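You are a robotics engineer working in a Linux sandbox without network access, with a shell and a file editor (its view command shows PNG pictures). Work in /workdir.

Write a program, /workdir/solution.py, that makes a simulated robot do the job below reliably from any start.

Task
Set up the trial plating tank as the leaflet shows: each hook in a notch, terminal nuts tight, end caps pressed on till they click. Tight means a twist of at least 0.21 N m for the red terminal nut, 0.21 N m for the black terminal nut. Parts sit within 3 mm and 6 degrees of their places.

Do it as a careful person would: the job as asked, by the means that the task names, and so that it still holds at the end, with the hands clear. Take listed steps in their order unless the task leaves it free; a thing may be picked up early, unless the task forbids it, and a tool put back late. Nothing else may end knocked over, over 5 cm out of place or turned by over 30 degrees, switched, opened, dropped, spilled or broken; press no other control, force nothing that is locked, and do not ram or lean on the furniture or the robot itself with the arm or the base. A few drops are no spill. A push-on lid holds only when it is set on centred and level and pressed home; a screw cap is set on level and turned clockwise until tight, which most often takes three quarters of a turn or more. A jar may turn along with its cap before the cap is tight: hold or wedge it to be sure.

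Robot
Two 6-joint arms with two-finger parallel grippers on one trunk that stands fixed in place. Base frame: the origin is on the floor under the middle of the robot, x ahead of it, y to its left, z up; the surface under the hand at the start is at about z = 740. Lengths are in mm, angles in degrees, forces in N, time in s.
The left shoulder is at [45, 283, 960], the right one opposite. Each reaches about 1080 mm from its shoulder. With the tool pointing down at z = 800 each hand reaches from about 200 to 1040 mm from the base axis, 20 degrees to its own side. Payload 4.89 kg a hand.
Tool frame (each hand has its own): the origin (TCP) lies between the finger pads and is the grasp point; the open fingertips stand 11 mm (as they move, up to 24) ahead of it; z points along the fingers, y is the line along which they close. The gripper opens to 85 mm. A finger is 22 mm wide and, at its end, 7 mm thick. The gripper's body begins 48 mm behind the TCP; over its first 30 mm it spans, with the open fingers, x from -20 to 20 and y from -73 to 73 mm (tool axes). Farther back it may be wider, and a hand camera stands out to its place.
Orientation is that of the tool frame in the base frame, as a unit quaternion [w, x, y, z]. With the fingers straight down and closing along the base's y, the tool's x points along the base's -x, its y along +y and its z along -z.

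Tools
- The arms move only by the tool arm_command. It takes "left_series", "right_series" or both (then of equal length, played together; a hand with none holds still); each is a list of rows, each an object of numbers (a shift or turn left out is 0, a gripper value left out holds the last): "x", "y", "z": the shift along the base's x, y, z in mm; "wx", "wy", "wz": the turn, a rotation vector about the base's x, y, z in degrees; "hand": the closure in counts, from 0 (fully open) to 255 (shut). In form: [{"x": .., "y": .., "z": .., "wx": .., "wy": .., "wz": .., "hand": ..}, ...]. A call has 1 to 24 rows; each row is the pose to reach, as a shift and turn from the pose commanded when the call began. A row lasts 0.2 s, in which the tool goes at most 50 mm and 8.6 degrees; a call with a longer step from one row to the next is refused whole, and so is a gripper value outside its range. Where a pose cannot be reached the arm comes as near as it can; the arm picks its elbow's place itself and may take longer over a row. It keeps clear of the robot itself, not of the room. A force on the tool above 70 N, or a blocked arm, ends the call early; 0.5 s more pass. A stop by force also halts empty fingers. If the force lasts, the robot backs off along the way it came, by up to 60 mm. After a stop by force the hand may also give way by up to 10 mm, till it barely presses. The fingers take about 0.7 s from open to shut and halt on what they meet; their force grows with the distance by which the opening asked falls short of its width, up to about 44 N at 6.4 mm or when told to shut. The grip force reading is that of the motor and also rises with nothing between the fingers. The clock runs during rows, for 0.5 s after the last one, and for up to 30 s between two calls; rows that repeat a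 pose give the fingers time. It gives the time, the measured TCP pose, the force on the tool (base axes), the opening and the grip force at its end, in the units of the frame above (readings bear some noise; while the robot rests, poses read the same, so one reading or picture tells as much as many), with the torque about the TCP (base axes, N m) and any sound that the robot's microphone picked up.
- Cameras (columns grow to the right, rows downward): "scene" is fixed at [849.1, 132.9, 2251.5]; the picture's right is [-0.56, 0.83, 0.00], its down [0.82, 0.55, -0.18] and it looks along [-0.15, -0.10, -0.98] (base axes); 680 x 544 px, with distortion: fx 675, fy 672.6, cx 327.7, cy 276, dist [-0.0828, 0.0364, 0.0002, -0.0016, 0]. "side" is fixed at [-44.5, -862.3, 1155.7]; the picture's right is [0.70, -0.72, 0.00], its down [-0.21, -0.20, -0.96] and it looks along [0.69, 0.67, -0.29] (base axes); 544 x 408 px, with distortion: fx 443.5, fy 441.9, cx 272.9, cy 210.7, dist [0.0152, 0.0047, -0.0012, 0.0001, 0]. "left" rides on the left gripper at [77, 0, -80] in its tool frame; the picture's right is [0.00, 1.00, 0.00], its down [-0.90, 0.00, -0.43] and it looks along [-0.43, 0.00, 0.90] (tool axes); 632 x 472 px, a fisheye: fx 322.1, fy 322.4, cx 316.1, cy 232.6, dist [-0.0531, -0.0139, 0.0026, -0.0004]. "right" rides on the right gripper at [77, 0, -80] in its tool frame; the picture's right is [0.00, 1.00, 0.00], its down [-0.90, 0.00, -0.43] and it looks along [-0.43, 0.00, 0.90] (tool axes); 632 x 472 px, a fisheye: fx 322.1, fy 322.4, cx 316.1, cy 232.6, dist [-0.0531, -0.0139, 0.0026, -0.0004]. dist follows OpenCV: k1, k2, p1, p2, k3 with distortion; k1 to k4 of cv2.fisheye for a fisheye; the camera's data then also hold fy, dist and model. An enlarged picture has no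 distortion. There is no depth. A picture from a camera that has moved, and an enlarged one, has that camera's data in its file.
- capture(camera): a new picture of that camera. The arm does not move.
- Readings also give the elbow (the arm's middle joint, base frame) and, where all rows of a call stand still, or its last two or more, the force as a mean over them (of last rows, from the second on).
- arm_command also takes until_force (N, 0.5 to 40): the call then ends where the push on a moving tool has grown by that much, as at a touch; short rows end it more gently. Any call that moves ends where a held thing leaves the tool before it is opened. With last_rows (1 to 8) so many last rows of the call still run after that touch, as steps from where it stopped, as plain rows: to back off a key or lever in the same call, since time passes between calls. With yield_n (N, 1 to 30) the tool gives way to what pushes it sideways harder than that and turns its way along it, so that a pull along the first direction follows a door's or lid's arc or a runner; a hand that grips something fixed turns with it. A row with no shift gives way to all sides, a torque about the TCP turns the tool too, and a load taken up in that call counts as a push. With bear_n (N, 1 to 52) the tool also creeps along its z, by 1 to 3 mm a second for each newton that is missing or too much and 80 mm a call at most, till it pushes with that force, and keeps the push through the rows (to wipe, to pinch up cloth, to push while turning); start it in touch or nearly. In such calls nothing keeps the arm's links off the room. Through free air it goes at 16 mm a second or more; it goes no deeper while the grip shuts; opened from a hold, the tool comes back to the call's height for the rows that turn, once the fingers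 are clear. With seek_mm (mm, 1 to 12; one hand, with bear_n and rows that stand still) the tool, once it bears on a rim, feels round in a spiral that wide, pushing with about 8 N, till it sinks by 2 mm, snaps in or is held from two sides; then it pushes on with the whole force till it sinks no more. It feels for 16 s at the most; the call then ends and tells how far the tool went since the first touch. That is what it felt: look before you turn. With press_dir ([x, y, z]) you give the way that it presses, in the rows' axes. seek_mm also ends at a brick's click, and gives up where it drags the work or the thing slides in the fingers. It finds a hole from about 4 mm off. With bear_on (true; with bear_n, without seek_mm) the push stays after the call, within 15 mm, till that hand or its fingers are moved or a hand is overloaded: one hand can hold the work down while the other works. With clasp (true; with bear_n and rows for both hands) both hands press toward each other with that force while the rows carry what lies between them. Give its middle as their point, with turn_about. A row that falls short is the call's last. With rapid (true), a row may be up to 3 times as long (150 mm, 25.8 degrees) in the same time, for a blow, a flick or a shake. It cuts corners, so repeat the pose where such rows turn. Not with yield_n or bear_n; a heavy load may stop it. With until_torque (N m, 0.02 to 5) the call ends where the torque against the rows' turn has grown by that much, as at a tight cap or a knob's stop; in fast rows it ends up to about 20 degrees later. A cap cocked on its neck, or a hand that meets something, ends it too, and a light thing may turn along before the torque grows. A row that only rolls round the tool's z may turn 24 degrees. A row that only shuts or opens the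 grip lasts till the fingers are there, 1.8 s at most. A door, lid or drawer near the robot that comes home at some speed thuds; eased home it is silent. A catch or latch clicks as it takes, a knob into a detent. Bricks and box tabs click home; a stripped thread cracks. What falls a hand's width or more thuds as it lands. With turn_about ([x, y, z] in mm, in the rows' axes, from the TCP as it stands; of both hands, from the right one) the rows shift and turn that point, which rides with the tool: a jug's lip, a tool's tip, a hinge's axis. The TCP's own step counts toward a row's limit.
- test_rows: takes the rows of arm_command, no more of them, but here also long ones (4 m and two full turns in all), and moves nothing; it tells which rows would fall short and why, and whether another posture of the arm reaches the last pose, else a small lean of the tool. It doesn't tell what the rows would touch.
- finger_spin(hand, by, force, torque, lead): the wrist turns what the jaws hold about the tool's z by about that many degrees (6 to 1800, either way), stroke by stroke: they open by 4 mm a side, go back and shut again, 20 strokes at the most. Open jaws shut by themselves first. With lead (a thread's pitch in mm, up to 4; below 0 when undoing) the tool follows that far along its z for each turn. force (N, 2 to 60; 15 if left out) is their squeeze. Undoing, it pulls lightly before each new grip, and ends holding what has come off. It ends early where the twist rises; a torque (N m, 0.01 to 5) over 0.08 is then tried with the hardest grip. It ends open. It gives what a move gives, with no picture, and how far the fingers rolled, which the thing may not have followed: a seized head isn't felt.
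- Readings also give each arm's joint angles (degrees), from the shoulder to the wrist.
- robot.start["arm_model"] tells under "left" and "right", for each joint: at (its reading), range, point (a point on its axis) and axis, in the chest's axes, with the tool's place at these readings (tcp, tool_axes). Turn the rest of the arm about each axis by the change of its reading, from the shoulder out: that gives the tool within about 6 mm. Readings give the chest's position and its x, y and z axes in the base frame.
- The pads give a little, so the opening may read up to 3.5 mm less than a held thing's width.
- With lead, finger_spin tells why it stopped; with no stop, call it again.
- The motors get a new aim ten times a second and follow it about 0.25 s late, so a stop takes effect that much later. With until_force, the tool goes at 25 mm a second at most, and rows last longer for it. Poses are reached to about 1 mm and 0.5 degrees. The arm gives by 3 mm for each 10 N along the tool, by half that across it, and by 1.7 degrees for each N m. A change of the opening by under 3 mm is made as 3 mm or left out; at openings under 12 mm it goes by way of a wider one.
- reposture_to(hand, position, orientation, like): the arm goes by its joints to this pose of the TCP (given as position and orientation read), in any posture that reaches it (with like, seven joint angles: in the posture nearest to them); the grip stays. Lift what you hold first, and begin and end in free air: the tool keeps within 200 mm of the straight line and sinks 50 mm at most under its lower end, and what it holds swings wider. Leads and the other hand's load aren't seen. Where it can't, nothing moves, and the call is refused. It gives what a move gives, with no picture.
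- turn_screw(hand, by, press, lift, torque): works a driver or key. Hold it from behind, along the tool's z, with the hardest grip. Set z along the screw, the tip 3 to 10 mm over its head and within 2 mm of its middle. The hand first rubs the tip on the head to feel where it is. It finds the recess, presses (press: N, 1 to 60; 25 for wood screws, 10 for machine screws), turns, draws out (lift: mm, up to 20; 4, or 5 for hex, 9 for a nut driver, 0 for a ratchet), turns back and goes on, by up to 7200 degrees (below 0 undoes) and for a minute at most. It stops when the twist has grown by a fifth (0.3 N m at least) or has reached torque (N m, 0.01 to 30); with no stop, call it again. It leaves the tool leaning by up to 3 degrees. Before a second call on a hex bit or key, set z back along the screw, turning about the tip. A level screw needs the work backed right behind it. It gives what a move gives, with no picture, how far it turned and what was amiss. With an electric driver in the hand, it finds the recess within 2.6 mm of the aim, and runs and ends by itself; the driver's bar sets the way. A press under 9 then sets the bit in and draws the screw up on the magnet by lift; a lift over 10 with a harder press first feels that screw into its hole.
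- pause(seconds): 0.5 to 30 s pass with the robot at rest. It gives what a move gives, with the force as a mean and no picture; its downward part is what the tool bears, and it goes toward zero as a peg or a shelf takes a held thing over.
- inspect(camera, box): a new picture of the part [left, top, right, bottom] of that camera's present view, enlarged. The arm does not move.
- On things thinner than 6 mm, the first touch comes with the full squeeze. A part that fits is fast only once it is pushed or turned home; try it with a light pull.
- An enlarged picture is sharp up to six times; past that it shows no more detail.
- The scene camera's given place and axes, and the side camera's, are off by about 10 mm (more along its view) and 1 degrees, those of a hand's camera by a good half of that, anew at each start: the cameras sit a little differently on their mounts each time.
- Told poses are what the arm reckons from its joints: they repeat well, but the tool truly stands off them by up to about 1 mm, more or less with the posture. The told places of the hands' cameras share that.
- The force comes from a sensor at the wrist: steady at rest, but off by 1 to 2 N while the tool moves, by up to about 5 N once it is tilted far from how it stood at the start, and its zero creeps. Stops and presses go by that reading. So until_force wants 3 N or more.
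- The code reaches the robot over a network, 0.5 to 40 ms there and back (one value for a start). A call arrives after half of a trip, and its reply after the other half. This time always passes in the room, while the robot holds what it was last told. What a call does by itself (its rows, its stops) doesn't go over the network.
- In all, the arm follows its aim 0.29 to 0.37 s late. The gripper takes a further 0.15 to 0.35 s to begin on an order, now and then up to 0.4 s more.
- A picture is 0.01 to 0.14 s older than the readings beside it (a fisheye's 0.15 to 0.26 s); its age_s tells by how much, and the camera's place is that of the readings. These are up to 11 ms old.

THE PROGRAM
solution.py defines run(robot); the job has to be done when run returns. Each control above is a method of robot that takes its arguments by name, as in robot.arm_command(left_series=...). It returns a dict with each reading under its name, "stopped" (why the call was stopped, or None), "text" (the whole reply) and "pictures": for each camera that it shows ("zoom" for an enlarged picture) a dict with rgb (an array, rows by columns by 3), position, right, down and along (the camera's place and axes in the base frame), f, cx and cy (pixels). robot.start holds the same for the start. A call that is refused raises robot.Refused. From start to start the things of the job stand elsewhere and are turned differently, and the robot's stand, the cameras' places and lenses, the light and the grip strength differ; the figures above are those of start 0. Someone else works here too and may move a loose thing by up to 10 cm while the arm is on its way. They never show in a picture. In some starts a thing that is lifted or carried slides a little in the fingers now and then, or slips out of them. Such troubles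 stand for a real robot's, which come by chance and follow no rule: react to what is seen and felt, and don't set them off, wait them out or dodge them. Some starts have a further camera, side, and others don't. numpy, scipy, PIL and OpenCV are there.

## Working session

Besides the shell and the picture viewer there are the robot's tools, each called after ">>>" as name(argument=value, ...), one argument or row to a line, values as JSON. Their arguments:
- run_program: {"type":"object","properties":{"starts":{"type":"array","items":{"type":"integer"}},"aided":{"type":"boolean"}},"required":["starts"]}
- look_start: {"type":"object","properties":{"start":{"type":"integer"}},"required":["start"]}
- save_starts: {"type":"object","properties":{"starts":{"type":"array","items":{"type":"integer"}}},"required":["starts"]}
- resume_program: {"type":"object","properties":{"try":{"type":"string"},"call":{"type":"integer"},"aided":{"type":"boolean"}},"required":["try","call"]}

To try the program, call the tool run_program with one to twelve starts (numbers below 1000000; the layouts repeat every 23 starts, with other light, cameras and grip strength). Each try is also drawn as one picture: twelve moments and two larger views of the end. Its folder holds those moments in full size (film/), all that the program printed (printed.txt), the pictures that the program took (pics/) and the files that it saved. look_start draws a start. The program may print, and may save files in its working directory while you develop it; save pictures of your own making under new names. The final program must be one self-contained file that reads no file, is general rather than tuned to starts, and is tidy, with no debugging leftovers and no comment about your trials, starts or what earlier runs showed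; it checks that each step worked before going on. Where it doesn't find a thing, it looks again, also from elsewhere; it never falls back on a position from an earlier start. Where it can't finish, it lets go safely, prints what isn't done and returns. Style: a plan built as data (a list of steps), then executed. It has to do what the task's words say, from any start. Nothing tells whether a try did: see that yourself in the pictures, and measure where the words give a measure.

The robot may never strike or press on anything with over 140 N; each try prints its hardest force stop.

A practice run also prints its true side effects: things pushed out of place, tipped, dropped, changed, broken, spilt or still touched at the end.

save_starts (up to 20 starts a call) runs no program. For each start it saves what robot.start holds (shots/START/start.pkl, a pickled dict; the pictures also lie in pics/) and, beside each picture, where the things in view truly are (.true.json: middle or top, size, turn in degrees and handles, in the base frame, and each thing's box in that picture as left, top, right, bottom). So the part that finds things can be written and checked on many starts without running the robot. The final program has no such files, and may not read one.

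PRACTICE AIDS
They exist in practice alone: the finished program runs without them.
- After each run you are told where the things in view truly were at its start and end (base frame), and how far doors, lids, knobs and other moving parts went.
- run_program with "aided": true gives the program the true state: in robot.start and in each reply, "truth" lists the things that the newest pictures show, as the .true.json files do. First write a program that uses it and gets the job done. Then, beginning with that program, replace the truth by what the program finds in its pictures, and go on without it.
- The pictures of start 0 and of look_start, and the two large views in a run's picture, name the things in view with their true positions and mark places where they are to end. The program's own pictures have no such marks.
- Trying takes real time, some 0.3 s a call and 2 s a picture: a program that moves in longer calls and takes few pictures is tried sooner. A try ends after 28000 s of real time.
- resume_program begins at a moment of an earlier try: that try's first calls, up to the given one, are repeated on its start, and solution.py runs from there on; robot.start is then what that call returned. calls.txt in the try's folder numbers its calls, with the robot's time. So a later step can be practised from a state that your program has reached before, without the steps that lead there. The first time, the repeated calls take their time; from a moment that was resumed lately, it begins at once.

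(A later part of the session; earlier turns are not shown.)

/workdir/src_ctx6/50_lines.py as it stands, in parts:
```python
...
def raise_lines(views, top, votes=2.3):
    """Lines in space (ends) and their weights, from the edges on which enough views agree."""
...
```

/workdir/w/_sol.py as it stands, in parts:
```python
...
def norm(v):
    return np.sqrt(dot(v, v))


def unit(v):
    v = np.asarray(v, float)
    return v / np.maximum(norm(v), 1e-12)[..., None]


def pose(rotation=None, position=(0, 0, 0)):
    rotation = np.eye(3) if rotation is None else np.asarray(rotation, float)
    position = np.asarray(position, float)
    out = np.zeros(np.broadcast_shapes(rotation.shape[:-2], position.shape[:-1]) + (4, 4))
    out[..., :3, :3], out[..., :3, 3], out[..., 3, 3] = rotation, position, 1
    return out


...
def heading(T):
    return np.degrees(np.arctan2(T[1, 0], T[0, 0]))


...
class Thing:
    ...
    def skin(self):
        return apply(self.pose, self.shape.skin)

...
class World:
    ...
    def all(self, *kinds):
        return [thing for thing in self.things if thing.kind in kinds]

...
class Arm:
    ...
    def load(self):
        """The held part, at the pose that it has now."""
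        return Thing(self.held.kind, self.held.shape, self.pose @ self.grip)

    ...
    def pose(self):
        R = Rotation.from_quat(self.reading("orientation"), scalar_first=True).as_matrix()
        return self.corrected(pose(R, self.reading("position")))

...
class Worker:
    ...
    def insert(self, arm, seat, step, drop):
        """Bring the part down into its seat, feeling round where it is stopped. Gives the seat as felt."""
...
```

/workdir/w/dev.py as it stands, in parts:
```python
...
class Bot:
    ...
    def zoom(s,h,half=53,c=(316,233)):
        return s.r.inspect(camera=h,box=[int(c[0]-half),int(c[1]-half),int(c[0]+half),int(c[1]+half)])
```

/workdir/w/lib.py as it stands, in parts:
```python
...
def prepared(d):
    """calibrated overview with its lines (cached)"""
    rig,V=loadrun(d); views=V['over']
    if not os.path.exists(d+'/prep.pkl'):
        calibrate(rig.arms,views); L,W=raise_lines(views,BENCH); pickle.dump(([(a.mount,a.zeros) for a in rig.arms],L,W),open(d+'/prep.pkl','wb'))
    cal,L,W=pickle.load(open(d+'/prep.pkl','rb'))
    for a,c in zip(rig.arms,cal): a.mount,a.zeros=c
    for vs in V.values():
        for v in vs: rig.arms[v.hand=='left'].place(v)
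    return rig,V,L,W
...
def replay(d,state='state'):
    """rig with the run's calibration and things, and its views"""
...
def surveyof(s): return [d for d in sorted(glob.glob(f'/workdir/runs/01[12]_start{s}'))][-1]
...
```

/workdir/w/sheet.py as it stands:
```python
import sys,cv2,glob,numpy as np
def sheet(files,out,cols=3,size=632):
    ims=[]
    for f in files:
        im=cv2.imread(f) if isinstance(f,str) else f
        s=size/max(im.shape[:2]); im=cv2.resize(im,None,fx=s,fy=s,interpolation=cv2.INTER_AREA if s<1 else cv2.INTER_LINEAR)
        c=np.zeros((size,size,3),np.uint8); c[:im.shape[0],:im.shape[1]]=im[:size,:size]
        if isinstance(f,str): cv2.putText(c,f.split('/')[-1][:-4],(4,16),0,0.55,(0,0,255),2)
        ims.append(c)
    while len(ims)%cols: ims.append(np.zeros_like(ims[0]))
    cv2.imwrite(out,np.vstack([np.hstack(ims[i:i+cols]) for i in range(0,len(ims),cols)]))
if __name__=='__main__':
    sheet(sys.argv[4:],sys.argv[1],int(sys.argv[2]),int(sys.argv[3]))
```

```bash
cd /workdir; cat src/75_room.py; sed -n '/^class Thing/,$p' src/10_shape.py; cat w/p4.py
```

```text
# ---------------------------------------------------------------------------------------------
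# Making room for a part that lies too cramped for a plain grip
# ---------------------------------------------------------------------------------------------

HANDLES = {  # where the fingertips go to pinch a fixture from above, the line of closing, the width
    "rack": [((x, y, 103), EY, 14) for x in (0, -45, 45) for y in (-33, 33)] + [((x, 0, 100), EX, 10) for x in (-113, 113)],
    "tank": [((0, -101.4, 106), EY, 5.8), ((0, 81.1, 113), EY, 47.1), ((-126, 0.7, 113), EX, 38), ((126, 0.7, 113), EX, 38)],
}
FAIR, SLIDE_COST = 10.0, 3.0


def sliding(rig, fixture, goal):
    """The best way to slide a fixture to a pose. It had better not sweep anything along."""
    world, way, best = rig.world, goal[:3, 3] - fixture.pose[:3, 3], NO_MOVE
    riders, poses = world.riders(fixture), between(fixture.pose, goal, 10)
    skin, skip = apply(poses, fixture.shape.surface(4)), [fixture, *riders]
    if world.clearance(skin, 0, [*skip, *world.loose], 5, bench=False, clutter=False).min() < 2 or skin[..., 0].min() < 300:
        return NO_MOVE
    swept = sum(fixture.shape.distance(apply(inverse(poses), part.skin)).min() < min(fixture.distance(part.skin).min(), 1) - 1.5
                for part in world.loose if part not in riders)
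    cost = SLIDE_COST + norm(way) / 100 + 3 * swept + 5 * world.snags(skin, 3).any() + (fixture.kind == "tank")
    for (tip, axis, width), flip, arm in itertools.product(HANDLES[fixture.kind], SIDES, rig.arms):
        hold = pose(frame(-EZ, cross(flip * axis, -EZ)), tip + EZ * finger_reach(width))
        effort = (strain(arm, fixture.pose[None] @ hold, width + 10, None, [fixture])[0]
                  + strain(arm, poses @ hold, width + 10, None, [*skip, *world.loose]).max()
                  + 5 * (1 - abs(unit(way) @ fixture.pose[:3, :3] @ axis)) + norm(cross(hold[:3, 3], axis)[2:]) / 100)
        best = cheapest([best, Move(cost + effort, "slide", fixture, arm, goal, hold, width, 10)])
    return best


def taking_out(rig, part):
    """The best way to pick a part up just to put it down in the open."""
    move = Planner(rig, part).picking()
    return move if move.cost < FAIR else cheapest([move, Planner(rig, part, skewed=True).picking()])


def hemmed_in(rig, part):
    """Is a part so near the tank that it cannot be got at, whatever else is taken away?"""
    with rig.world.supposing([other for other in rig.world.loose if other is not part]):
        return rig.world.tank.distance(part.skin).min() < 70 and taking_out(rig, part).cost >= FAIR


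def sliding_clear(rig, part, neighbours):
    """The best way to slide the rack or the tank so that a part can be got at, its neighbours aside."""
    world, best = rig.world, NO_MOVE
    slides = [sliding(rig, fixture, fixture.pose @ shift(*distance * way)) for fixture in world.all(*HANDLES)
              if fixture.distance(part.middle)[0] < 300 for way in bearing(np.arange(0, 360, 90)) for distance in (60, 110, 160)]
    for skewed in (False, True):
        for slide in sorted(slides, key=lambda move: move.cost):
            if slide.cost + REST_COST + 2 * skewed < best.cost:
                with world.supposing(neighbours):
                    world.carry(slide.part, slide.pose)
                    after = Planner(rig, part, skewed=skewed).picking().cost
                best = cheapest([best, replace(slide, cost=slide.cost + after)])
    return best


def making_room(rig, part, waiting=()):
    """The best next move to get a cramped part into the open: take it with a skewed grip, take a
    neighbour away, or slide a fixture. The waiting parts are those that this one is in the way of."""
    world, best = rig.world, taking_out(rig, part)
    if best.cost < FAIR:
        return best
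    gaps = {other: other.distance(part.skin).min() for other in world.loose if other is not part and other not in waiting}
    neighbours = sorted((other for other in gaps if gaps[other] < 90), key=gaps.get)
    if neighbours:
        with world.supposing(neighbours):
            alone = taking_out(rig, part).cost
        if alone < best.cost - 1:
            for other in neighbours:
                move = making_room(rig, other, (*waiting, part))
                if move.action:
                    return move
    slide = sliding_clear(rig, part, neighbours)
    return slide if slide.cost < best.cost + 1 else best


class Thing:
    """score tells how well it was seen, seat is the step that it has done, failed lists the holds
    that did not work, rests counts how often it was put down, and home is where a fixture stood
    before it was slid aside."""
    kind: str
    shape: Shape
    pose: np.ndarray
    score: float = 0.0
    seat: object = None
    confirmed: bool = False
    failed: list = field(default_factory=list)
    rests: int = 0
    home: np.ndarray = None

    @property
    def middle(self):
        return self.pose[:3, :3] @ self.shape.middle + self.pose[:3, 3]

    @property
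    def skin(self):
        return apply(self.pose, self.shape.skin)

    def distance(self, points):
        return self.shape.distance(apply(inverse(self.pose), np.reshape(points, (-1, 3))))


from p1 import *
def sim(s):
    rig=world_of(s); W=rig.world; out=[]; t=time.time(); code=''
    for n,step in enumerate(PLAN[:19]):
        for it in range(8):
            parts=[p for p in W.loose if p.kind==step.kind]
            if not parts: code+='?'; break
            m=cheapest(Planner(rig,p,step).picking() for p in parts)
            if m.action:
                p=m.part; o=Planner(rig,p,step).onward(m.arm,m.hold,m.width); code+=o.action[0]
                if m.cost>9: out.append(f'{n}:c{m.cost:.0f}')
                if o.action=='rest': p.pose=o.pose; p.rests+=1; continue
                p.pose=W.tank.pose@shift(*step.place); p.seat=step; break
            for p in parts:
                m=making_room(rig,p)
                if m.action: break
            if not m.action:
                code+='X'; out.append(f'{n}:{p.kind}{p.middle.round().astype(int).tolist()}'); p.pose=W.tank.pose@shift(*step.place); p.seat=step; break
            if m.action=='slide':
                code+=m.part.kind[0].upper(); out.append(f'{m.part.kind}{(m.pose-m.part.pose)[:2,3].round().astype(int).tolist()}c{m.cost:.0f}'); m.part.home=m.part.pose if m.part.home is None else m.part.home; W.carry(m.part,m.pose)
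            else:
                code+='K' if m.skewed else 'N'; out.append(f'k{m.cost:.0f}'); m.part.pose=Planner(rig,m.part).onward(m.arm,m.hold,m.width).pose
        else: code+='L'
    for f in W.things:
        if f.home is not None: m=sliding(rig,f,f.home); code+='<' if m.action else '!'; W.carry(f,f.home)
    print(s,code,f'{time.time()-t:.0f}s',' '.join(out),flush=True)
if __name__=='__main__':
    for s in map(int,sys.argv[1:]): sim(s)
```

```bash
cd /workdir; export OMP_NUM_THREADS=1 OPENBLAS_NUM_THREADS=1; python3 w/tr.py '022_start29' 18 18 -v | cut -c1-200 | head -50; grep -n "" runs/022_start29/trace.txt | tail -60 | cut -c1-170 | head -45
```

```text
022_start29 
#18@2963
 c1352 > pick pick anode r c6.9 w39 tip[0,0,-39] rel101 tilt23 at[1090,-326,754] | sight True 0.69 [0.5,0.1,-0.6] n104 | gauge 2 0.54 0.55 [0.2,0.3,0.3,-0.4,0.2,0.3] n105
 c1368 > put_down rest anode r c4.7 w38 tip[0,-1,-40] rel100 tilt23 at[469,-7,757] | touch 4 3.96
 c1376 > confirm <anode [425,0,744] z[0.96,-0.14,0.23] s0.74>
 c1391 > comb [425.04,-0.1,753.96] 110 None n5 | = confirm False
 c1410 > look_again anode []
 c1410 > search anode [824.93,29.38,810.96]
 c1410 > comb [824.93,29.38,753.96] 140 | = find [<anode [730,52,765] z[0.0,1.0,-0.0] s0.60>]
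 c1428 > look_again anode [<anode [730,52,765] z[0.0,1.0,-0.0] s0.60>]
 c1428 > confirm <anode [730,52,765] z[0.0,1.0,-0.0] s0.60> | = confirm True
 c1437 > look_again anode [<anode [731,4,764] z[-0.0,-1.0,0.0] s0.64>]
 c1437 > confirm <anode [731,4,764] z[-0.0,-1.0,0.0] s0.64> | = confirm True
 c1446 > look_again anode [<anode [730,52,765] z[0.0,1.0,0.0] s0.62>]
329:2653 c1187 STEP 17 back anode at -40 mm
330:2653 c1187 > slide slide rack r c14.9 w10 tip[-113, 0, 100] rel0 tilt0 at[898, -331, 740] narrow back anode at -40 mm
331:2713 c1200  > relocate <rack [899, -331, 797] z[-0.0, -0.0, 1.0] s0.65>
332:2731 c1215  > confirm <anode [939, -357, 797] z[-0.01, 0.02, 1.0] s0.71>
333:2758 c1231   > comb [939.26, -356.65, 753.96] 110 None n5
334:2782 c1249    = find [<anode [1001, -527, 751] z[0.8, -0.6, 0.0] s0.62>]
335:2782 c1249  = confirm False
336:2782 c1249  > confirm <anode [1047, -313, 744] z[0.93, -0.3, 0.2] s0.72>
337:2801 c1259  = confirm True
338:2801 c1259 > pick pick anode r c7.6 w20 tip[0, 5, 9] rel120 tilt30 at[1037, -555, 751] back anode at -40 mm
339:2805 c1263  sight True 0.68 [-0.0, 0.2, -0.1] n93
340:2818 c1271  unshifted True 0.46 20.00 n94
341:2818 c1271 > put_down rest anode r c6.2 w20 tip[0, 5, 9] rel120 tilt30 at[443, 42, 753] back anode at -40 mm
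342:2835 c1276  unshifted True 0.50 20.00 n95
343:2840 c1278  touch 4 4.54
344:2845 c1280  > confirm <anode [425, 0, 751] z[0.4, 0.92, 0.0] s0.62>
345:2855 c1289  = confirm True
346:2855 c1289 > pick pick anode r c8.7 w20 tip[0, 12, -14] rel90 tilt0 at[443, 42, 752] back anode at -40 mm
347:2861 c1293  sight True 0.65 [0.1, 0.5, -0.2] n96
348:2873 c1301  unshifted True 0.69 20.00 n97
349:2873 c1301 > put_down rest anode r c7.9 w20 tip[0, 11, -14] rel90 tilt0 at[430, -45, 753] back anode at -40 mm
350:2881 c1305  unshifted True 0.71 20.00 n98
351:2886 c1307  touch 4 4.63
352:2891 c1309  > confirm <anode [425, 0, 751] z[0.13, -0.99, -0.0] s0.78>
353:2900 c1318  = confirm True
354:2900 c1318 > pick pick anode l c4.7 w20 tip[0, 1, 4] rel30 tilt60 at[430, -45, 751] back anode at -40 mm
355:2916 c1324  sight True 0.65 [0.5, -0.2, -0.2] n99
356:2930 c1332  unshifted True 0.65 20.00 n100
357:2930 c1332 > seat seat anode l c1.6 w20 tip[0, 1, 5] rel30 tilt30 at[850, 69, 874] drop6 back anode at -40 mm
358:2943 c1338  align 0.69 [0.2, -0.2] [[-0.1, 0.1]]
359:2943 c1338  gauge 2 0.61 0.62 [0.5, -0.0, -0.2, -0.1, 0.0, 0.6] n101
360:2950 c1343  align 0.68 [0.6, -1.4] [[0.2, -0.2]]
361:2950 c1343  gauge 2 0.58 0.58 [-0.1, 0.2, -0.2, 0.1, -0.0, -0.2] n102
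362:2957 c1347  lower 5.61 [2.2, 1.0, 0.0]
363:2963 c1352  align 0.71 [0.5, -1.3] [[0.1, -0.2]]
364:2963 c1352  shows_seated True 0.65 [-0.2, 0.3, -0.4, -0.4, 0.0, 0.5] n103
365:2963 c1352 STEP 18 back anode at 40 mm
366:2963 c1352 > pick pick anode r c6.9 w39 tip[0, 0, -39] rel101 tilt23 at[1090, -326, 754] back anode at 40 mm
367:2974 c1357  sight True 0.69 [0.5, 0.1, -0.6] n104
368:2995 c1368  gauge 2 0.54 0.55 [0.2, 0.3, 0.3, -0.4, 0.2, 0.3] n105
369:2995 c1368 > put_down rest anode r c4.7 w38 tip[0, -1, -40] rel100 tilt23 at[469, -7, 757] back anode at 40 mm
370:3015 c1374  touch 4 3.96
371:3020 c1376  > confirm <anode [425, 0, 744] z[0.96, -0.14, 0.23] s0.74>
372:3039 c1391   > comb [425.04, -0.1, 753.96] 110 None n5
373:3066 c1410  = confirm False
```

```bash
cd /workdir; export OMP_NUM_THREADS=1 OPENBLAS_NUM_THREADS=1; cat > w/sh.py <<'E'
import json,sys,glob,os
sys.path.insert(0,'/workdir/w')
from sheet import sheet
r=glob.glob('/workdir/runs/'+sys.argv[1])[0]; c0=int(sys.argv[2]); n=int(sys.argv[3]) if len(sys.argv)>3 else 6
meta=json.load(open(f'{r}/log.json'))['views']
fs=sorted(glob.glob(f'{r}/pics/*zoom.png'),key=lambda f:int(os.path.basename(f).split('_')[0]))
sheet([f for f,m in zip(fs,meta) if m['call']>c0][:n],'/workdir/w/a.png',3,int(sys.argv[4]) if len(sys.argv)>4 else 360)
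E
python3 w/sh.py 022_start29 1376 6; cat src/20_fit.py
```

```text
# ---------------------------------------------------------------------------------------------
# Pictures, and fitting a shape to their edges
# ---------------------------------------------------------------------------------------------

class View:
    """An enlarged (undistorted) picture with its camera's pose and the tool's pose as told;
    blinds hide part of it."""

    def __init__(self, picture, hand, told):
        self.told, self.pose = told, None
        self.hand, self.rgb, self.blinds = hand, picture["rgb"], []
        self.f, self.centre = picture["f"], np.array([picture["cx"], picture["cy"]], float)
        self.size = np.array(self.rgb.shape[1::-1])
        self._slopes = None

    @property
    def eye(self):
        return self.pose[:3, 3]

    def project(self, points):
        """Pixels and depths of points."""
        p = (points - self.eye) @ self.pose[:3, :3]
        return p[..., :2] / np.maximum(p[..., 2:], 1e-3) * self.f + self.centre, p[..., 2]

    def rays(self, pixels):
        flat = (pixels - self.centre) / self.f
        return unit(np.concatenate([flat, np.ones(flat.shape[:-1] + (1,))], -1)) @ self.pose[:3, :3].T

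    def holds(self, points, border=3.0):
        pixels, depth = self.project(points)
        room = np.minimum(pixels, self.size - 1 - pixels)
        return (depth > 20) & (np.minimum(room[..., 0], room[..., 1]) > border)

    def sees(self, points, others):
        """Which points are in the picture and not hidden by any of the other things."""
        seen = self.holds(points)
        if not seen.any():
            return seen
        middle = points[seen].mean(0)
        reach, others = norm(points[seen] - middle).max(), [*self.blinds, *others]
        poses, bounds = np.array([other.pose for other in others]), np.array([other.shape.bounds for other in others])
        ends = (np.array([middle, self.eye]) - poses[:, None, :3, 3]) @ poses[:, :3, :3]
        a, b = ((bounds[:, k] + pad - ends[:, 0]) / (ends[:, 1] - ends[:, 0] + 1e-9) for k, pad in enumerate((-reach, reach)))
        for k in np.nonzero(np.minimum(a, b).max(1, initial=0) < np.maximum(a, b).min(1, initial=1))[0]:
            seen[seen] = ~others[k].shape.hides((points[seen] - poses[k, :3, 3]) @ poses[k, :3, :3], ends[k, 1])
        return seen

    def lab(self):
        return cv2.cvtColor(self.rgb.astype(np.float32) / 255, cv2.COLOR_RGB2Lab)

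    def slopes(self):
        """Structure tensor of the colours over the root of its trace, in 64ths of the picture's own grain."""
        if self._slopes is None:
            image = cv2.GaussianBlur(np.sqrt(self.rgb.astype(np.float32) + 12) * 24, (0, 0), 0.8)
            gx, gy = (cv2.Scharr(image, cv2.CV_32F, *order, scale=1 / 32) for order in ((1, 0), (0, 1)))
            tensor = np.dstack([(gx * gx).sum(2), (gx * gy).sum(2), (gy * gy).sum(2)])
            trace = tensor[..., :1] + tensor[..., 2:] + 1e-3
            grain = np.percentile(trace[::3, ::3], 40) + 0.5
            self._slopes = np.clip(64 * tensor / np.sqrt(trace * grain), -3e4, 3e4).astype(np.int16)
        return self._slopes

    def edges_near(self, pixels, normals, reach):
        """Offset (along the normals) and worth (0..1) of the likeliest edge within about reach pixels."""
        span = int(np.ceil(min(2.2 * reach, 40))) + 1
        steps = np.arange(-span, span + 1, dtype=np.float32)
        (x, y), (nx, ny) = (v.T.astype(np.float32)[..., None] for v in (pixels, normals))
        J = cv2.remap(self.slopes(), x + nx * steps, y + ny * steps, cv2.INTER_LINEAR) / np.float32(64)
        trace = J[..., 0] + J[..., 2]
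        across = trace * (J[..., 0] * (nx * nx) + J[..., 1] * (2 * nx * ny) + J[..., 2] * (ny * ny))
        along = trace * trace - across
        size = np.sqrt(np.maximum(across, 0))
        before, here, after = size[:, :-2], size[:, 1:-1], size[:, 2:]
        peak = (here >= before) & (here > after)
        offset = steps[1:-1] + np.where(peak, (before - after) / (2 * (before - 2 * here + after) - 1e-6), 0)
        clean = np.sqrt(np.maximum(across - 6 * along - 1.5, 0))[:, 1:-1]
        worth = peak * clean / (clean + 1.5) * np.exp(-0.5 * (offset / reach) ** 2)
        best = np.arange(len(pixels)), worth.argmax(1)
        return offset[best], worth[best]


def edge_terms(view, points, tangents, pivot, reach):
    """Offsets (mm) of the picture's edges from these points, their worth, and how a small shift
    and turn (radians) about the pivot would move the points."""
    pixels, depth = view.project(points)
    normals = unit(view.project(points + 0.1 * tangents)[0] - pixels)[:, ::-1] * (-1, 1)
    scale = view.f / depth
    offset, worth = view.edges_near(pixels, normals, max(reach * scale.mean(), 0.8))
    across = np.column_stack([normals, -dot(pixels - view.centre, normals) / view.f]) @ view.pose[:3, :3].T
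    return offset / scale, worth, np.hstack([across, cross(points - pivot, across)])


def visible_edges(shape, T, view, others=(), thin=1):
    points, tangents = shape.outline(apply(inverse(T), view.eye))
    points, tangents = points[::thin], tangents[::thin]
    seen = view.sees(apply(T, points), others)
    return points[seen], tangents[seen]


def nudged(T, step, pivot):
    R = Rotation.from_rotvec(step[3:]).as_matrix()
    return pose(R, pivot + step[:3] - R @ pivot) @ T


FREE = (20, 20, 20, 30, 30, 30)
STANDING = (20, 20, 1, 0.01, 0.01, 30)


def fit(shape, T, views, others=(), reaches=(2, 1, 0.5), slack=FREE, axes=np.eye(3), pivot=None, thin=1):
    """Pull a shape's pose onto the edges in the views. slack is how far it may stray along and
    about the axes. Gives the pose and, for each view and end of the shape, the amount of edge
    found and of edge looked for."""
    pivot = apply(T, shape.middle) if pivot is None else pivot
    basis = np.kron(np.eye(2), axes)
    prior = basis @ np.diag(1 / np.r_[slack[:3], np.radians(slack[3:])] ** 2) @ basis.T
    strayed, tally = np.zeros(6), np.zeros((len(views), 2, 2))
    for stage, reach in enumerate(reaches):
        if stage % 2 == 0:
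            edges = [visible_edges(shape, T, view, others, thin) for view in views]
        for _ in range(2):
            terms = {i: edge_terms(view, apply(T, points), tangents @ T[:3, :3].T, pivot, reach)
                     for i, (view, (points, tangents)) in enumerate(zip(views, edges)) if len(points) > 2}
            if not terms:
                return T, tally
            offset, worth, J = (np.concatenate(column) for column in zip(*terms.values()))
            step = np.zeros(6)
            for _ in range(3):
                weight = worth / (1 + ((offset - J @ step) / (0.7 * reach)) ** 2) / (4 * reach ** 2)
                step = np.linalg.solve(J.T @ (J * weight[:, None]) + prior, J.T @ (weight * offset) - prior @ strayed)
            T, strayed = nudged(T, step, pivot + strayed[:3]), strayed + step
    for i, (_, worth, _) in terms.items():
        upper = edges[i][0][:, 2] > shape.neck
        tally[i] = [(worth[end].sum() * thin, end.sum() * thin) for end in (~upper, upper)]
    return T, tally


def glance(points, tangents, poses, view, reach):
    """For each of many poses, how much edge a view shows at these points of a shape; NaN if out of it."""
    places, ways = apply(poses, points), tangents @ np.swapaxes(poses[:, :3, :3], 1, 2)
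    inside, found = np.nonzero(view.holds(places).all(1))[0], np.full(len(poses), np.nan)
    for k in np.array_split(inside, len(inside) * len(points) // 20000 + 1) if len(inside) and len(points) else ():
        worth = edge_terms(view, places[k].reshape(-1, 3), ways[k].reshape(-1, 3), 0, reach)[1]
        found[k] = worth.reshape(len(k), -1).mean(1)
    return found


def slid(shape, T, views, others):
    """The pose, slid over the bench to where its edges meet those of the views best."""
    steps = np.arange(-12, 13, 3)
    poses = moved(T, np.array([(x, y, 0) for x in steps for y in steps if np.hypot(x, y) < 13]))
    thin = max(1, len(shape.points) // 50)
    found = [glance(*visible_edges(shape, T, view, others, thin), poses, view, 1.2) for view in views]
    return poses[np.nansum(found, 0).argmax()]


def rolled(kind, T, views, others):
    """The pose of a part; for the heater, rolled till its pins lie on edges of the views."""
    if kind != "heater":
        return T
    poses, found = T @ turn(EZ, np.arange(-90, 90, 3)), np.zeros(60)
    for (k, guess), view in itertools.product(enumerate(poses), views):
        points, tangents = visible_edges(SHAPES["pins"], guess, view, [*others, Thing(kind, SHAPES[kind], guess)])
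        if len(points):
            found[k] += edge_terms(view, apply(guess, points), tangents @ guess[:3, :3].T, 0, 0.4)[1].sum()
    return poses[found.argmax()] if found.max() > 0 else T


def support(tally):
    """One figure for how well the edges of a fit were found: about 0.6 if true, under 0.3 if false."""
    found, sought = tally.sum(0).T
    whole = found.sum() / (sought.sum() + 25)
    return float(min(whole, 1.4 * ((found + 25 * whole) / (sought + 25)).min()))
```

View /workdir/w/a.png

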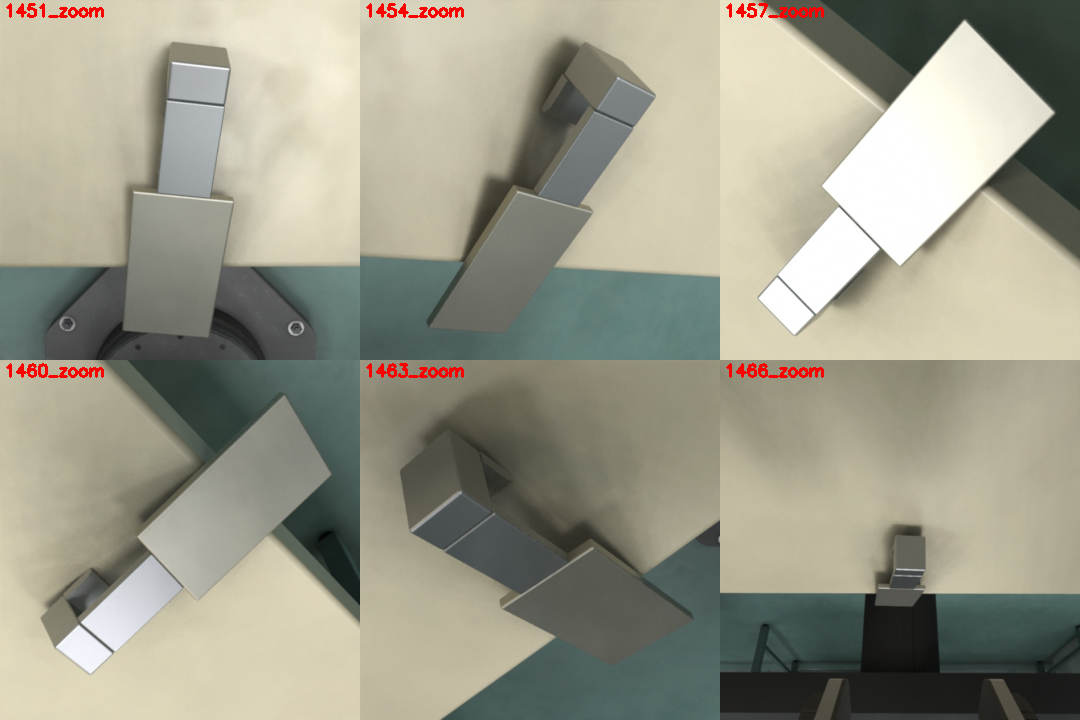

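```bash
cd /workdir; export OMP_NUM_THREADS=1 OPENBLAS_NUM_THREADS=1; sed -n '/^def raise_lines/,$p' src/50_lines.py; cat > w/e1.py <<'E'
from lib import *
for s in range(23):
    d=surveyof(s); rig,V,L,W=prepared(d) if os.path.exists(d+'/prep.pkl') else (None,)*4
    if rig is None:
        rig,V=replay(d); L,W=raise_lines(V['over'],rig.world.top)
    else:
        r2,_=replay(d); rig.world=r2.world
    w=rig.world; way=unit(L[:,1]-L[:,0]); ln=norm(L[:,1]-L[:,0])
    k=(np.abs(way[:,1])>0.97)&(np.abs(L[...,2]-w.top).max(1)<8)&(L[...,0].max(1)<520)&(ln>40)
    x=L[k].mean(1)[:,0]; o=np.argsort(-ln[k]*W[k])[:4]
    sh=w.all('shelf'); 
    print(s,'shelf',sh[0].pose[:2,3].round() if sh else None, round(heading(sh[0].pose),1) if sh else '', 'minx',round(min(t.skin[:,0].min() for t in w.things)), [(round(x[i]),round(L[k][i,:,1].mean()),round(ln[k][i]),round(float(way[k][i,0]*np.sign(way[k][i,1])),3)) for i in o],flush=True)
E
cd w; time python3 e1.py
```

```text
def raise_lines(views, top, votes=2.3):
    """Lines in space (ends) and their weights, from the edges on which enough views agree."""
    rays = [segments(view).astype(np.float32) for view in views]
    normals = [unit(cross(r[:, 0], r[:, 1])).astype(np.float32) for r in rays]
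    centres = np.array([view.eye + view.rays(view.size / 2) * (view.eye[2] - top) for view in views])
    lines, weights = [], []
    for i, view in enumerate(views):
        guesses = [np.zeros((0, 6))]
        for j, other in enumerate(views):
            base = (other.eye - view.eye).astype(np.float32)
            if norm(base) < 25 or norm(centres[i] - centres[j]) > 430:
                continue
            ends = rays[i].transpose(1, 0, 2)
            slopes = ends @ normals[j].T
            with np.errstate(divide="ignore", invalid="ignore"):
                ranges = (normals[j] @ base) / slopes
                height = float(view.eye[2] - top) + ranges * ends[..., 2:]
            p, q = np.nonzero(((ranges > 80) & (height > -8) & (height < 400)).all(0)
                              & (np.abs(normals[i] @ normals[j].T) < 0.992))
            seen, run = ranges[:, p, q, None] * ends[:, p] - base, rays[j][:, 1] - rays[j][:, 0]
            run /= dot(run, run)[:, None]
            at = dot(seen, run[q]) / norm(seen) - dot(rays[j][:, 0], run)[q]
            low, high = at.min(0), at.max(0)
            length, shared = high - low, np.minimum(high, 1) - np.maximum(low, 0)
            keep = (shared > 0.5 * np.minimum(length, 1)) & (shared > 0.2 * np.maximum(length, 1))
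            p, q = p[keep], q[keep]
            guesses.append(np.column_stack([p, np.full(len(p), j), ranges[:, p, q].T, slopes[:, p, q].T]))
        guesses = np.concatenate(guesses).astype(np.float32)
        guesses = guesses[np.argsort(guesses[:, 0], kind="stable")]
        for group in np.split(guesses, np.nonzero(np.diff(guesses[:, 0]))[0] + 1):
            if len(group) < votes:
                continue
            ranges, slopes = group[:, 2:4], group[:, 4:]
            near, far = ((ranges[:, k, None] - ranges[:, k]) * slopes[:, k] / 0.9 for k in (0, 1))
            agree = np.maximum(0, 1 - np.maximum(near * near, far * far))
            score = np.maximum.reduceat(agree, np.r_[0, np.nonzero(np.diff(group[:, 1]))[0] + 1], axis=1).sum(1)
            if score.max() >= votes:
                trust = agree[score.argmax()][:, None] * slopes ** 2
                lines.append(view.eye + ((trust * ranges).sum(0) / trust.sum(0))[:, None] * rays[i][int(group[0, 0])])
                weights.append(score.max())
    return merged(np.array(lines).reshape(-1, 2, 3), np.array(weights))


def merged(lines, weights):
    """One line for each bundle of lines that run together."""
    lengths, ways = norm(lines[:, 1] - lines[:, 0]), unit(lines[:, 1] - lines[:, 0])
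    left, result = np.ones(len(lines), bool), []
    for k in np.argsort(-weights * np.sqrt(lengths)):
        if left[k]:
            near = np.nonzero(left & (np.abs(ways @ ways[k]) > 0.99))[0]
            at = (lines[near] - lines[k, 0]) @ ways[k]
            off = norm(lines[near] - lines[k, 0] - at[..., None] * ways[k]).max(1)
            bundle = (off < 1.6) & (at.max(1) > 1) & (at.min(1) < lengths[k] - 1)
            left[near[bundle]] = False
            span = np.percentile(at[bundle].min(1), 20), np.percentile(at[bundle].max(1), 80)
            result.append(np.r_[(lines[k, 0] + np.outer(span, ways[k])).ravel(), weights[k] * np.sqrt(bundle.sum())])
    result = np.array(result).reshape(-1, 7)
    return result[:, :6].reshape(-1, 2, 3), result[:, 6]


def along_lines(lines, pitch):
    """Points along lines, and the number of the line of each."""
    counts = np.maximum(1, np.round(norm(lines[:, 1] - lines[:, 0]) / pitch)).astype(int)
    whose = np.repeat(np.arange(len(lines)), counts)
    share = (np.arange(len(whose)) - np.repeat(np.cumsum(counts) - counts, counts) + 0.5) / counts[whose]
    return lines[whose, 0] + share[:, None] * (lines[whose, 1] - lines[whose, 0]), whose


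0 shelf [810. -68.] 0.0 minx 405 [(163, -316, 387, -0.0), (196, -641, 268, 0.001), (196, -60, 238, -0.003), (194, -523, 102, -0.004)]
1 shelf [ 811. -169.] 0.0 minx 307 [(163, -338, 430, -0.001), (197, -698, 304, 0.0), (454, -133, 58, 0.164), (513, -240, 60, 0.045)]
2 shelf [859. -69.] -0.0 minx 413 [(246, -350, 855, 0.0), (162, -338, 429, 0.0), (245, -454, 219, -0.004)]
3 shelf [811.  29.] -0.0 minx 376 [(163, -338, 431, 0.0), (346, -669, 218, 0.0), (196, -149, 310, -0.003), (197, -672, 424, 0.001)]
4 shelf [860. -24.] 180.0 minx 249 [(246, -562, 205, -0.002), (247, -252, 146, 0.001), (163, -263, 161, 0.0), (163, -529, 46, 0.006)]
5 shelf [810. -70.] -0.0 minx 331 [(163, -366, 372, 0.0), (196, -722, 329, 0.001), (519, -10, 124, 0.012), (456, -42, 69, -0.087)]
6 shelf [1010.   30.] 0.0 minx 588 [(396, -182, 390, 0.001), (396, -242, 360, -0.001), (395, -266, 266, 0.001), (396, -691, 171, -0.0)]
7 shelf [ 911. -119.] 0.1 minx 471 [(297, -637, 370, -0.001), (164, -290, 166, -0.001), (297, -395, 89, 0.005), (163, -496, 110, -0.0)]
8 shelf [860. -71.] 0.0 minx 378 [(246, -107, 508, -0.002), (163, -221, 254, -0.0), (246, -534, 268, 0.001), (461, -22, 89, 0.069)]
9 shelf [810. -21.] 0.0 minx 362 [(163, -347, 410, -0.0), (515, -36, 61, -0.035), (345, -705, 189, 0.0), (196, -58, 179, -0.0)]
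10 shelf [ 910. -169.] 0.0 minx 468 [(296, -533, 751, -0.0), (163, -337, 432, 0.0), (295, -46, 566, -0.002), (296, -387, 275, -0.005)]
11 shelf [ 860. -120.] -0.0 minx 462 [(162, -337, 431, 0.001), (393, -770, 105, -0.002)]
12 shelf [911. -20.] 0.0 minx 391 [(296, -538, 190, 0.001), (296, -695, 135, 0.002), (297, -416, 81, -0.005), (163, -329, 149, -0.002)]
13 shelf [ 910. -170.] 0.0 minx 487 [(296, -325, 844, -0.001), (296, -633, 423, 0.0), (162, -338, 430, -0.0), (296, -632, 297, 0.001)]
14 shelf [860. -22.] 0.0 minx 427 [(246, -353, 215, -0.005), (246, -405, 138, 0.005)]
15 shelf [860.  30.] 0.0 minx 457 [(246, -465, 627, -0.002), (163, -347, 410, 0.0), (513, 143, 137, -0.024), (391, -655, 194, 0.002)]
16 shelf [860. -20.] 0.0 minx 376 [(163, -426, 211, -0.001), (246, -428, 113, -0.005), (247, -580, 142, -0.0), (246, -642, 164, 0.001)]
17 shelf [810.  30.] -0.0 minx 361 [(162, -365, 377, 0.0), (346, -668, 217, -0.0), (195, -703, 308, 0.001), (163, -389, 327, 0.001)]
18 shelf [810. -70.] 0.0 minx 383 [(163, -317, 388, -0.001), (197, -242, 73, -0.004), (196, -566, 53, 0.008)]
19 shelf [ 911. -119.] 0.0 minx 427 [(296, -417, 147, -0.001), (296, -601, 153, -0.001), (297, -521, 76, -0.0), (296, -692, 85, 0.005)]
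20 shelf [811.  29.] 0.0 minx 357 [(164, -292, 358, -0.0), (346, -648, 171, 0.0), (163, -399, 308, 0.002), (471, 138, 73, -0.056)]
21 shelf [811.  29.] -0.0 minx 356 [(163, -334, 440, -0.0), (341, -633, 144, -0.003), (196, -626, 138, 0.002), (163, -70, 41, -0.004)]
22 shelf [810. -69.] 0.0 minx 358 [(164, -337, 429, -0.001), (164, -47, 88, 0.006)]
real	4m47.862s
user	4m41.177s
sys	0m6.981s
```

```bash
cd /workdir; export OMP_NUM_THREADS=1 OPENBLAS_NUM_THREADS=1; cp -r src src_ctx7; cat w/ed.py; grep -n "wall" src/*.py | cut -c1-170; grep -n "c329" runs/022_start29/trace.txt | cut -c1-170 | head -30; cat src/78_inspect.py
```

```text
def sub(f,a,b,n=1):
    f='/workdir/src/'+f+'.py'; s=open(f).read(); assert s.count(a)==n,(f,s.count(a),a); open(f,'w').write(s.replace(a,b))
src/60_scout.py:80:        """Take strong lines that nothing accounts for as the tops of other things; tall ones reach to the wall."""
src/60_scout.py:85:        apart &= (height < 55) | (points[:, 0] > self.wall - 330)
src/60_scout.py:92:                 for back in (range(0, 200, 25) if x > self.wall - 260 else (0,))]
src/60_scout.py:96:    def wall(self):
src/60_scout.py:105:        x, y = np.meshgrid(np.arange(250, self.wall - 10, 20), np.arange(-760, 560, 20))
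49: 510 c329  unshifted True 0.74 20.00 n2
50: 510 c329 > put_down rest panel r c4.8 w20 tip[0, 0, 6] rel45 tilt32 at[460, -28, 756] parts that lie too near the tank moved into the open while it is empty
51: 510 c329 ! put_down no free way for the right arm
52: 510 c329 > put_down rest panel r c4.9 w20 tip[0, 0, 6] rel45 tilt32 at[466, 16, 756] parts that lie too near the tank moved into the open while it is empty
53: 510 c329 ! put_down no free way for the right arm
54: 510 c329 > put_down rest panel r c4.9 w20 tip[0, 0, 6] rel45 tilt32 at[409, -159, 756] parts that lie too near the tank moved into the open while it is empty
55: 510 c329 ! put_down no free way for the right arm
56: 510 c329 > put_down rest panel r c5.1 w20 tip[0, 0, 6] rel45 tilt32 at[460, -28, 756] parts that lie too near the tank moved into the open while it is empty
57: 510 c329 ! put_down no free way for the right arm
58: 510 c329 > put_down rest panel r c5.0 w20 tip[0, 0, 6] rel45 tilt32 at[418, -44, 756] parts that lie too near the tank moved into the open while it is empty
59: 510 c329 ! put_down no free way for the right arm
60: 510 c329 > put_down rest panel r c4.9 w20 tip[0, 0, 6] rel45 tilt32 at[466, -184, 756] parts that lie too near the tank moved into the open while it is empty
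61: 510 c329 ! put_down no free way for the right arm
62: 510 c329 > put_down rest panel r c5.0 w20 tip[0, 0, 6] rel45 tilt32 at[460, -28, 756] parts that lie too near the tank moved into the open while it is empty
63: 510 c329 ! put_down no free way for the right arm
64: 510 c329 > put_down rest panel r c5.1 w20 tip[0, 0, 6] rel45 tilt32 at[469, -7, 756] parts that lie too near the tank moved into the open while it is empty
65: 510 c329 ! put_down no free way for the right arm
66: 510 c329 > put_down rest panel r c4.9 w20 tip[0, 0, 6] rel45 tilt32 at[441, -41, 756] parts that lie too near the tank moved into the open while it is empty
# ---------------------------------------------------------------------------------------------
# Measuring parts in the fingers and in their seats
# ---------------------------------------------------------------------------------------------

ON_BENCH, LEVEL = (4, 4, 0.7, 1, 1, 5), (4, 4, 0.05, 0.01, 0.01, 1)
CLOSING_IN, PLAIN = (2, 1.2, 0.7, 0.5), 0.33


def some_points(thing, count=40):
    return apply(thing.pose, thing.shape.points[::max(1, len(thing.shape.points) // count)])


def slips(part, pads, views, others):
    """The likeliest poses that a part may have slid and swung to between the pads."""
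    steps, thin = np.arange(-12, 13, 3), max(1, len(part.shape.points) // 60)
    shifts = np.array([(x, 0, z) for x in steps for z in steps if np.hypot(x, z) < 13]) @ pads[:3, :3].T
    swings = np.arange(-30, 31, 10) if part.kind in SMALL else np.arange(-60, 61, 4)
    swung, found = pads @ turn(EY, swings) @ inverse(pads) @ part.pose, np.zeros((len(swings), len(shifts)))
    for (k, T), view in itertools.product(enumerate(swung), views):
        points, tangents = visible_edges(part.shape, T, view, others, thin)
        inner = view.holds(apply(T, points), 60)
        found[k] += np.nan_to_num(glance(points[inner], tangents[inner], moved(T, shifts), view, 1.8)) / (1 + 10 / (inner.sum() + 0.1))
    return distinct(moved(swung[:, None], shifts).reshape(-1, 4, 4)[np.argsort(-found.ravel())], part.shape, 4)


class Inspector:
    """A hand's own camera tells little along its line of sight, so the other hand's looks on from the side."""

    def __init__(self, rig, scout):
        self.rig, self.scout, self.world = rig, scout, rig.world

    def sight(self, arm, part):
        """Is a part still where it was seen? Mends its pose."""
        view = arm.picture(some_points(part), 30)
        T, tally = fit(part.shape, part.pose, [view], self.world.without(part), CLOSING_IN, ON_BENCH)
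        there = support(tally) > PLAIN and norm(apply(T, part.shape.middle) - part.middle) < 3
        part.pose = rolled(part.kind, T, [view], self.world.without(part)) if there else part.pose
        return there

    def unshifted(self, arm):
        """Does the part sit in the fingers as it did, as far as the hand's own camera can tell?"""
        part, view = arm.load, arm.picture(some_points(arm.load), 30)
        T, tally = fit(part.shape, part.pose, [view], self.world.things, CLOSING_IN, (2, 0.7, 1, 1, 3, 1), arm.pose[:3, :3])
        return support(tally) > 0.4 and alike(T, part.pose)

    def post_watcher(self, arm, spot=None):
        """Send the other arm to see the part in this one's hand, and a spot too. Gives the arms that see it."""
        points = frame_points = some_points(arm.load)
        if spot is not None:
            points, frame_points = (np.vstack([points, disc(spot + 2 * EZ, radius)]) for radius in (15, 50))
        own_eye = (arm.pose @ arm.mount)[:3, 3]
        for T in self.scout.viewpoints(arm.other, points, frame_points, 2, [own_eye], (), arm.hand)[0]:
            with suppress(Setback):
                arm.other.travel(T)
                return [arm, arm.other]
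        arm.other.park()
        return [arm]

    def pictures(self, arms, part, spot=None):
        points = some_points(part) if spot is None else np.vstack([some_points(part), disc(spot, 45)])
        return [arm.picture(points, 30) for arm in arms]

    def gauge(self, arm, views, guesses=()):
        """Measure how the part sits in the fingers. Tells whether it was seen."""
        part, others, pads = arm.load, self.world.things, arm.pose @ shift(z=finger_reach(arm.width) - 5)
        slack = (4, 0.7, 4, 1.5, 3, 1.5) if part.kind in SMALL else (8, 1, 8, 10, 20, 10)
        slack = slack if len(views) > 1 else (2, 0.7, 1, 1, 4, 1)
        found = [fit(part.shape, T, views, others, CLOSING_IN, slack, pads[:3, :3], pads[:3, 3])
                 for T in (part.pose, *guesses, *slips(part, pads, views, others))]
        scores = [support(tally) - 0.04 * bool(k) for k, (_, tally) in enumerate(found)]
        if max(scores) > PLAIN:
            arm.grip = inverse(arm.pose) @ rolled(part.kind, found[np.argmax(scores)][0], views, others)
        return max(scores) > PLAIN

    def bar_at(self, step):
        return next((bar for bar in self.world.all(*BARS) if bar.seat and bar.seat.place[1] == step.place[1]), None)

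    def base(self, step):
        """What the seat of a step is measured from."""
        return step.kind in HANGERS and self.bar_at(step) or self.world.tank

    def align(self, views, base, spot):
        """Make the views agree with the first about where a base stands, round a spot. Gives how far
        that is from where it was thought to be, or None if it is not seen."""
        others = self.world.without(base) + [arm.load for arm in self.rig.arms if arm.held]
        T, tally = fit(base.shape, base.pose, views, others, (2.5, 1.5, 0.8, 0.5), LEVEL, pivot=spot)
        if support(tally) < PLAIN:
            return None
        seen = [fit(base.shape, T, [view], others, CLOSING_IN[1:], (1, 1, 0.05, 0.01, 0.01, 0.1), pivot=spot)[0] for view in views]
        for view, its in zip(views, seen):
            view.pose = seen[0] @ inverse(its) @ view.pose
        return seen[0] @ inverse(base.pose)

    def sits(self, T, step):
        """Is this pose of a part well within what is allowed for the place of a step?"""
        local = inverse(self.world.tank.pose @ shift(*step.place)) @ T
        angle = angle_between(local[:3, 2], EZ) if len(step.turns) > 2 else min(differ(local, turn(EZ, a))[1] for a in step.turns)
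        return norm(local[:3, 3]) < 2.6 and angle < 5

    def on_post(self, part, step):
        local = inverse(self.world.tank.pose @ shift(*step.place)) @ part.pose
        return norm(local[:2, 3]) < 3 and local[2, 3] < (4 if part.kind == "cap" else 10) and local[2, 2] > 0.99

    def shows_seated(self, part, views):
        drift = self.align(views, self.base(part.seat), part.pose[:3, 3])
        if drift is None:
            return False
        T, tally = fit(part.shape, drift @ part.pose, views, self.world.without(part), CLOSING_IN, (3, 3, 3, 3, 3, 8),
                       pivot=part.pose[:3, 3])
        T = rolled(part.kind, T, views, self.world.without(part))
        return support(tally) > PLAIN - 0.05 and self.sits(inverse(drift) @ T, part.seat)

    def verify(self, part, views):
        """Is a part in its seat? Looks from further sides if these views leave a doubt; if amiss, it counts as loose."""
        if not self.shows_seated(part, views):
            frame_points = np.vstack([some_points(part), disc(part.pose[:3, 3], 50)])
            if not self.shows_seated(part, self.scout.look(some_points(part), 4, frame_points, (), (part,))):
                part.seat = None
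                self.scout.confirm(part)
        return bool(part.seat)

    def review(self):
        """Check again all that merely hangs or stands in its seat."""
        parts = [part for part in self.world.all(*INSTRUMENTS, *HANGERS) if part.seat]
        tops = np.array([apply(part.pose, (0, 0, part.shape.bounds[1, 2])) for part in parts])
        views = self.scout.look(tops + EZ, 4, some_points(self.world.tank))
        for part in parts:
            self.verify(part, views)
```

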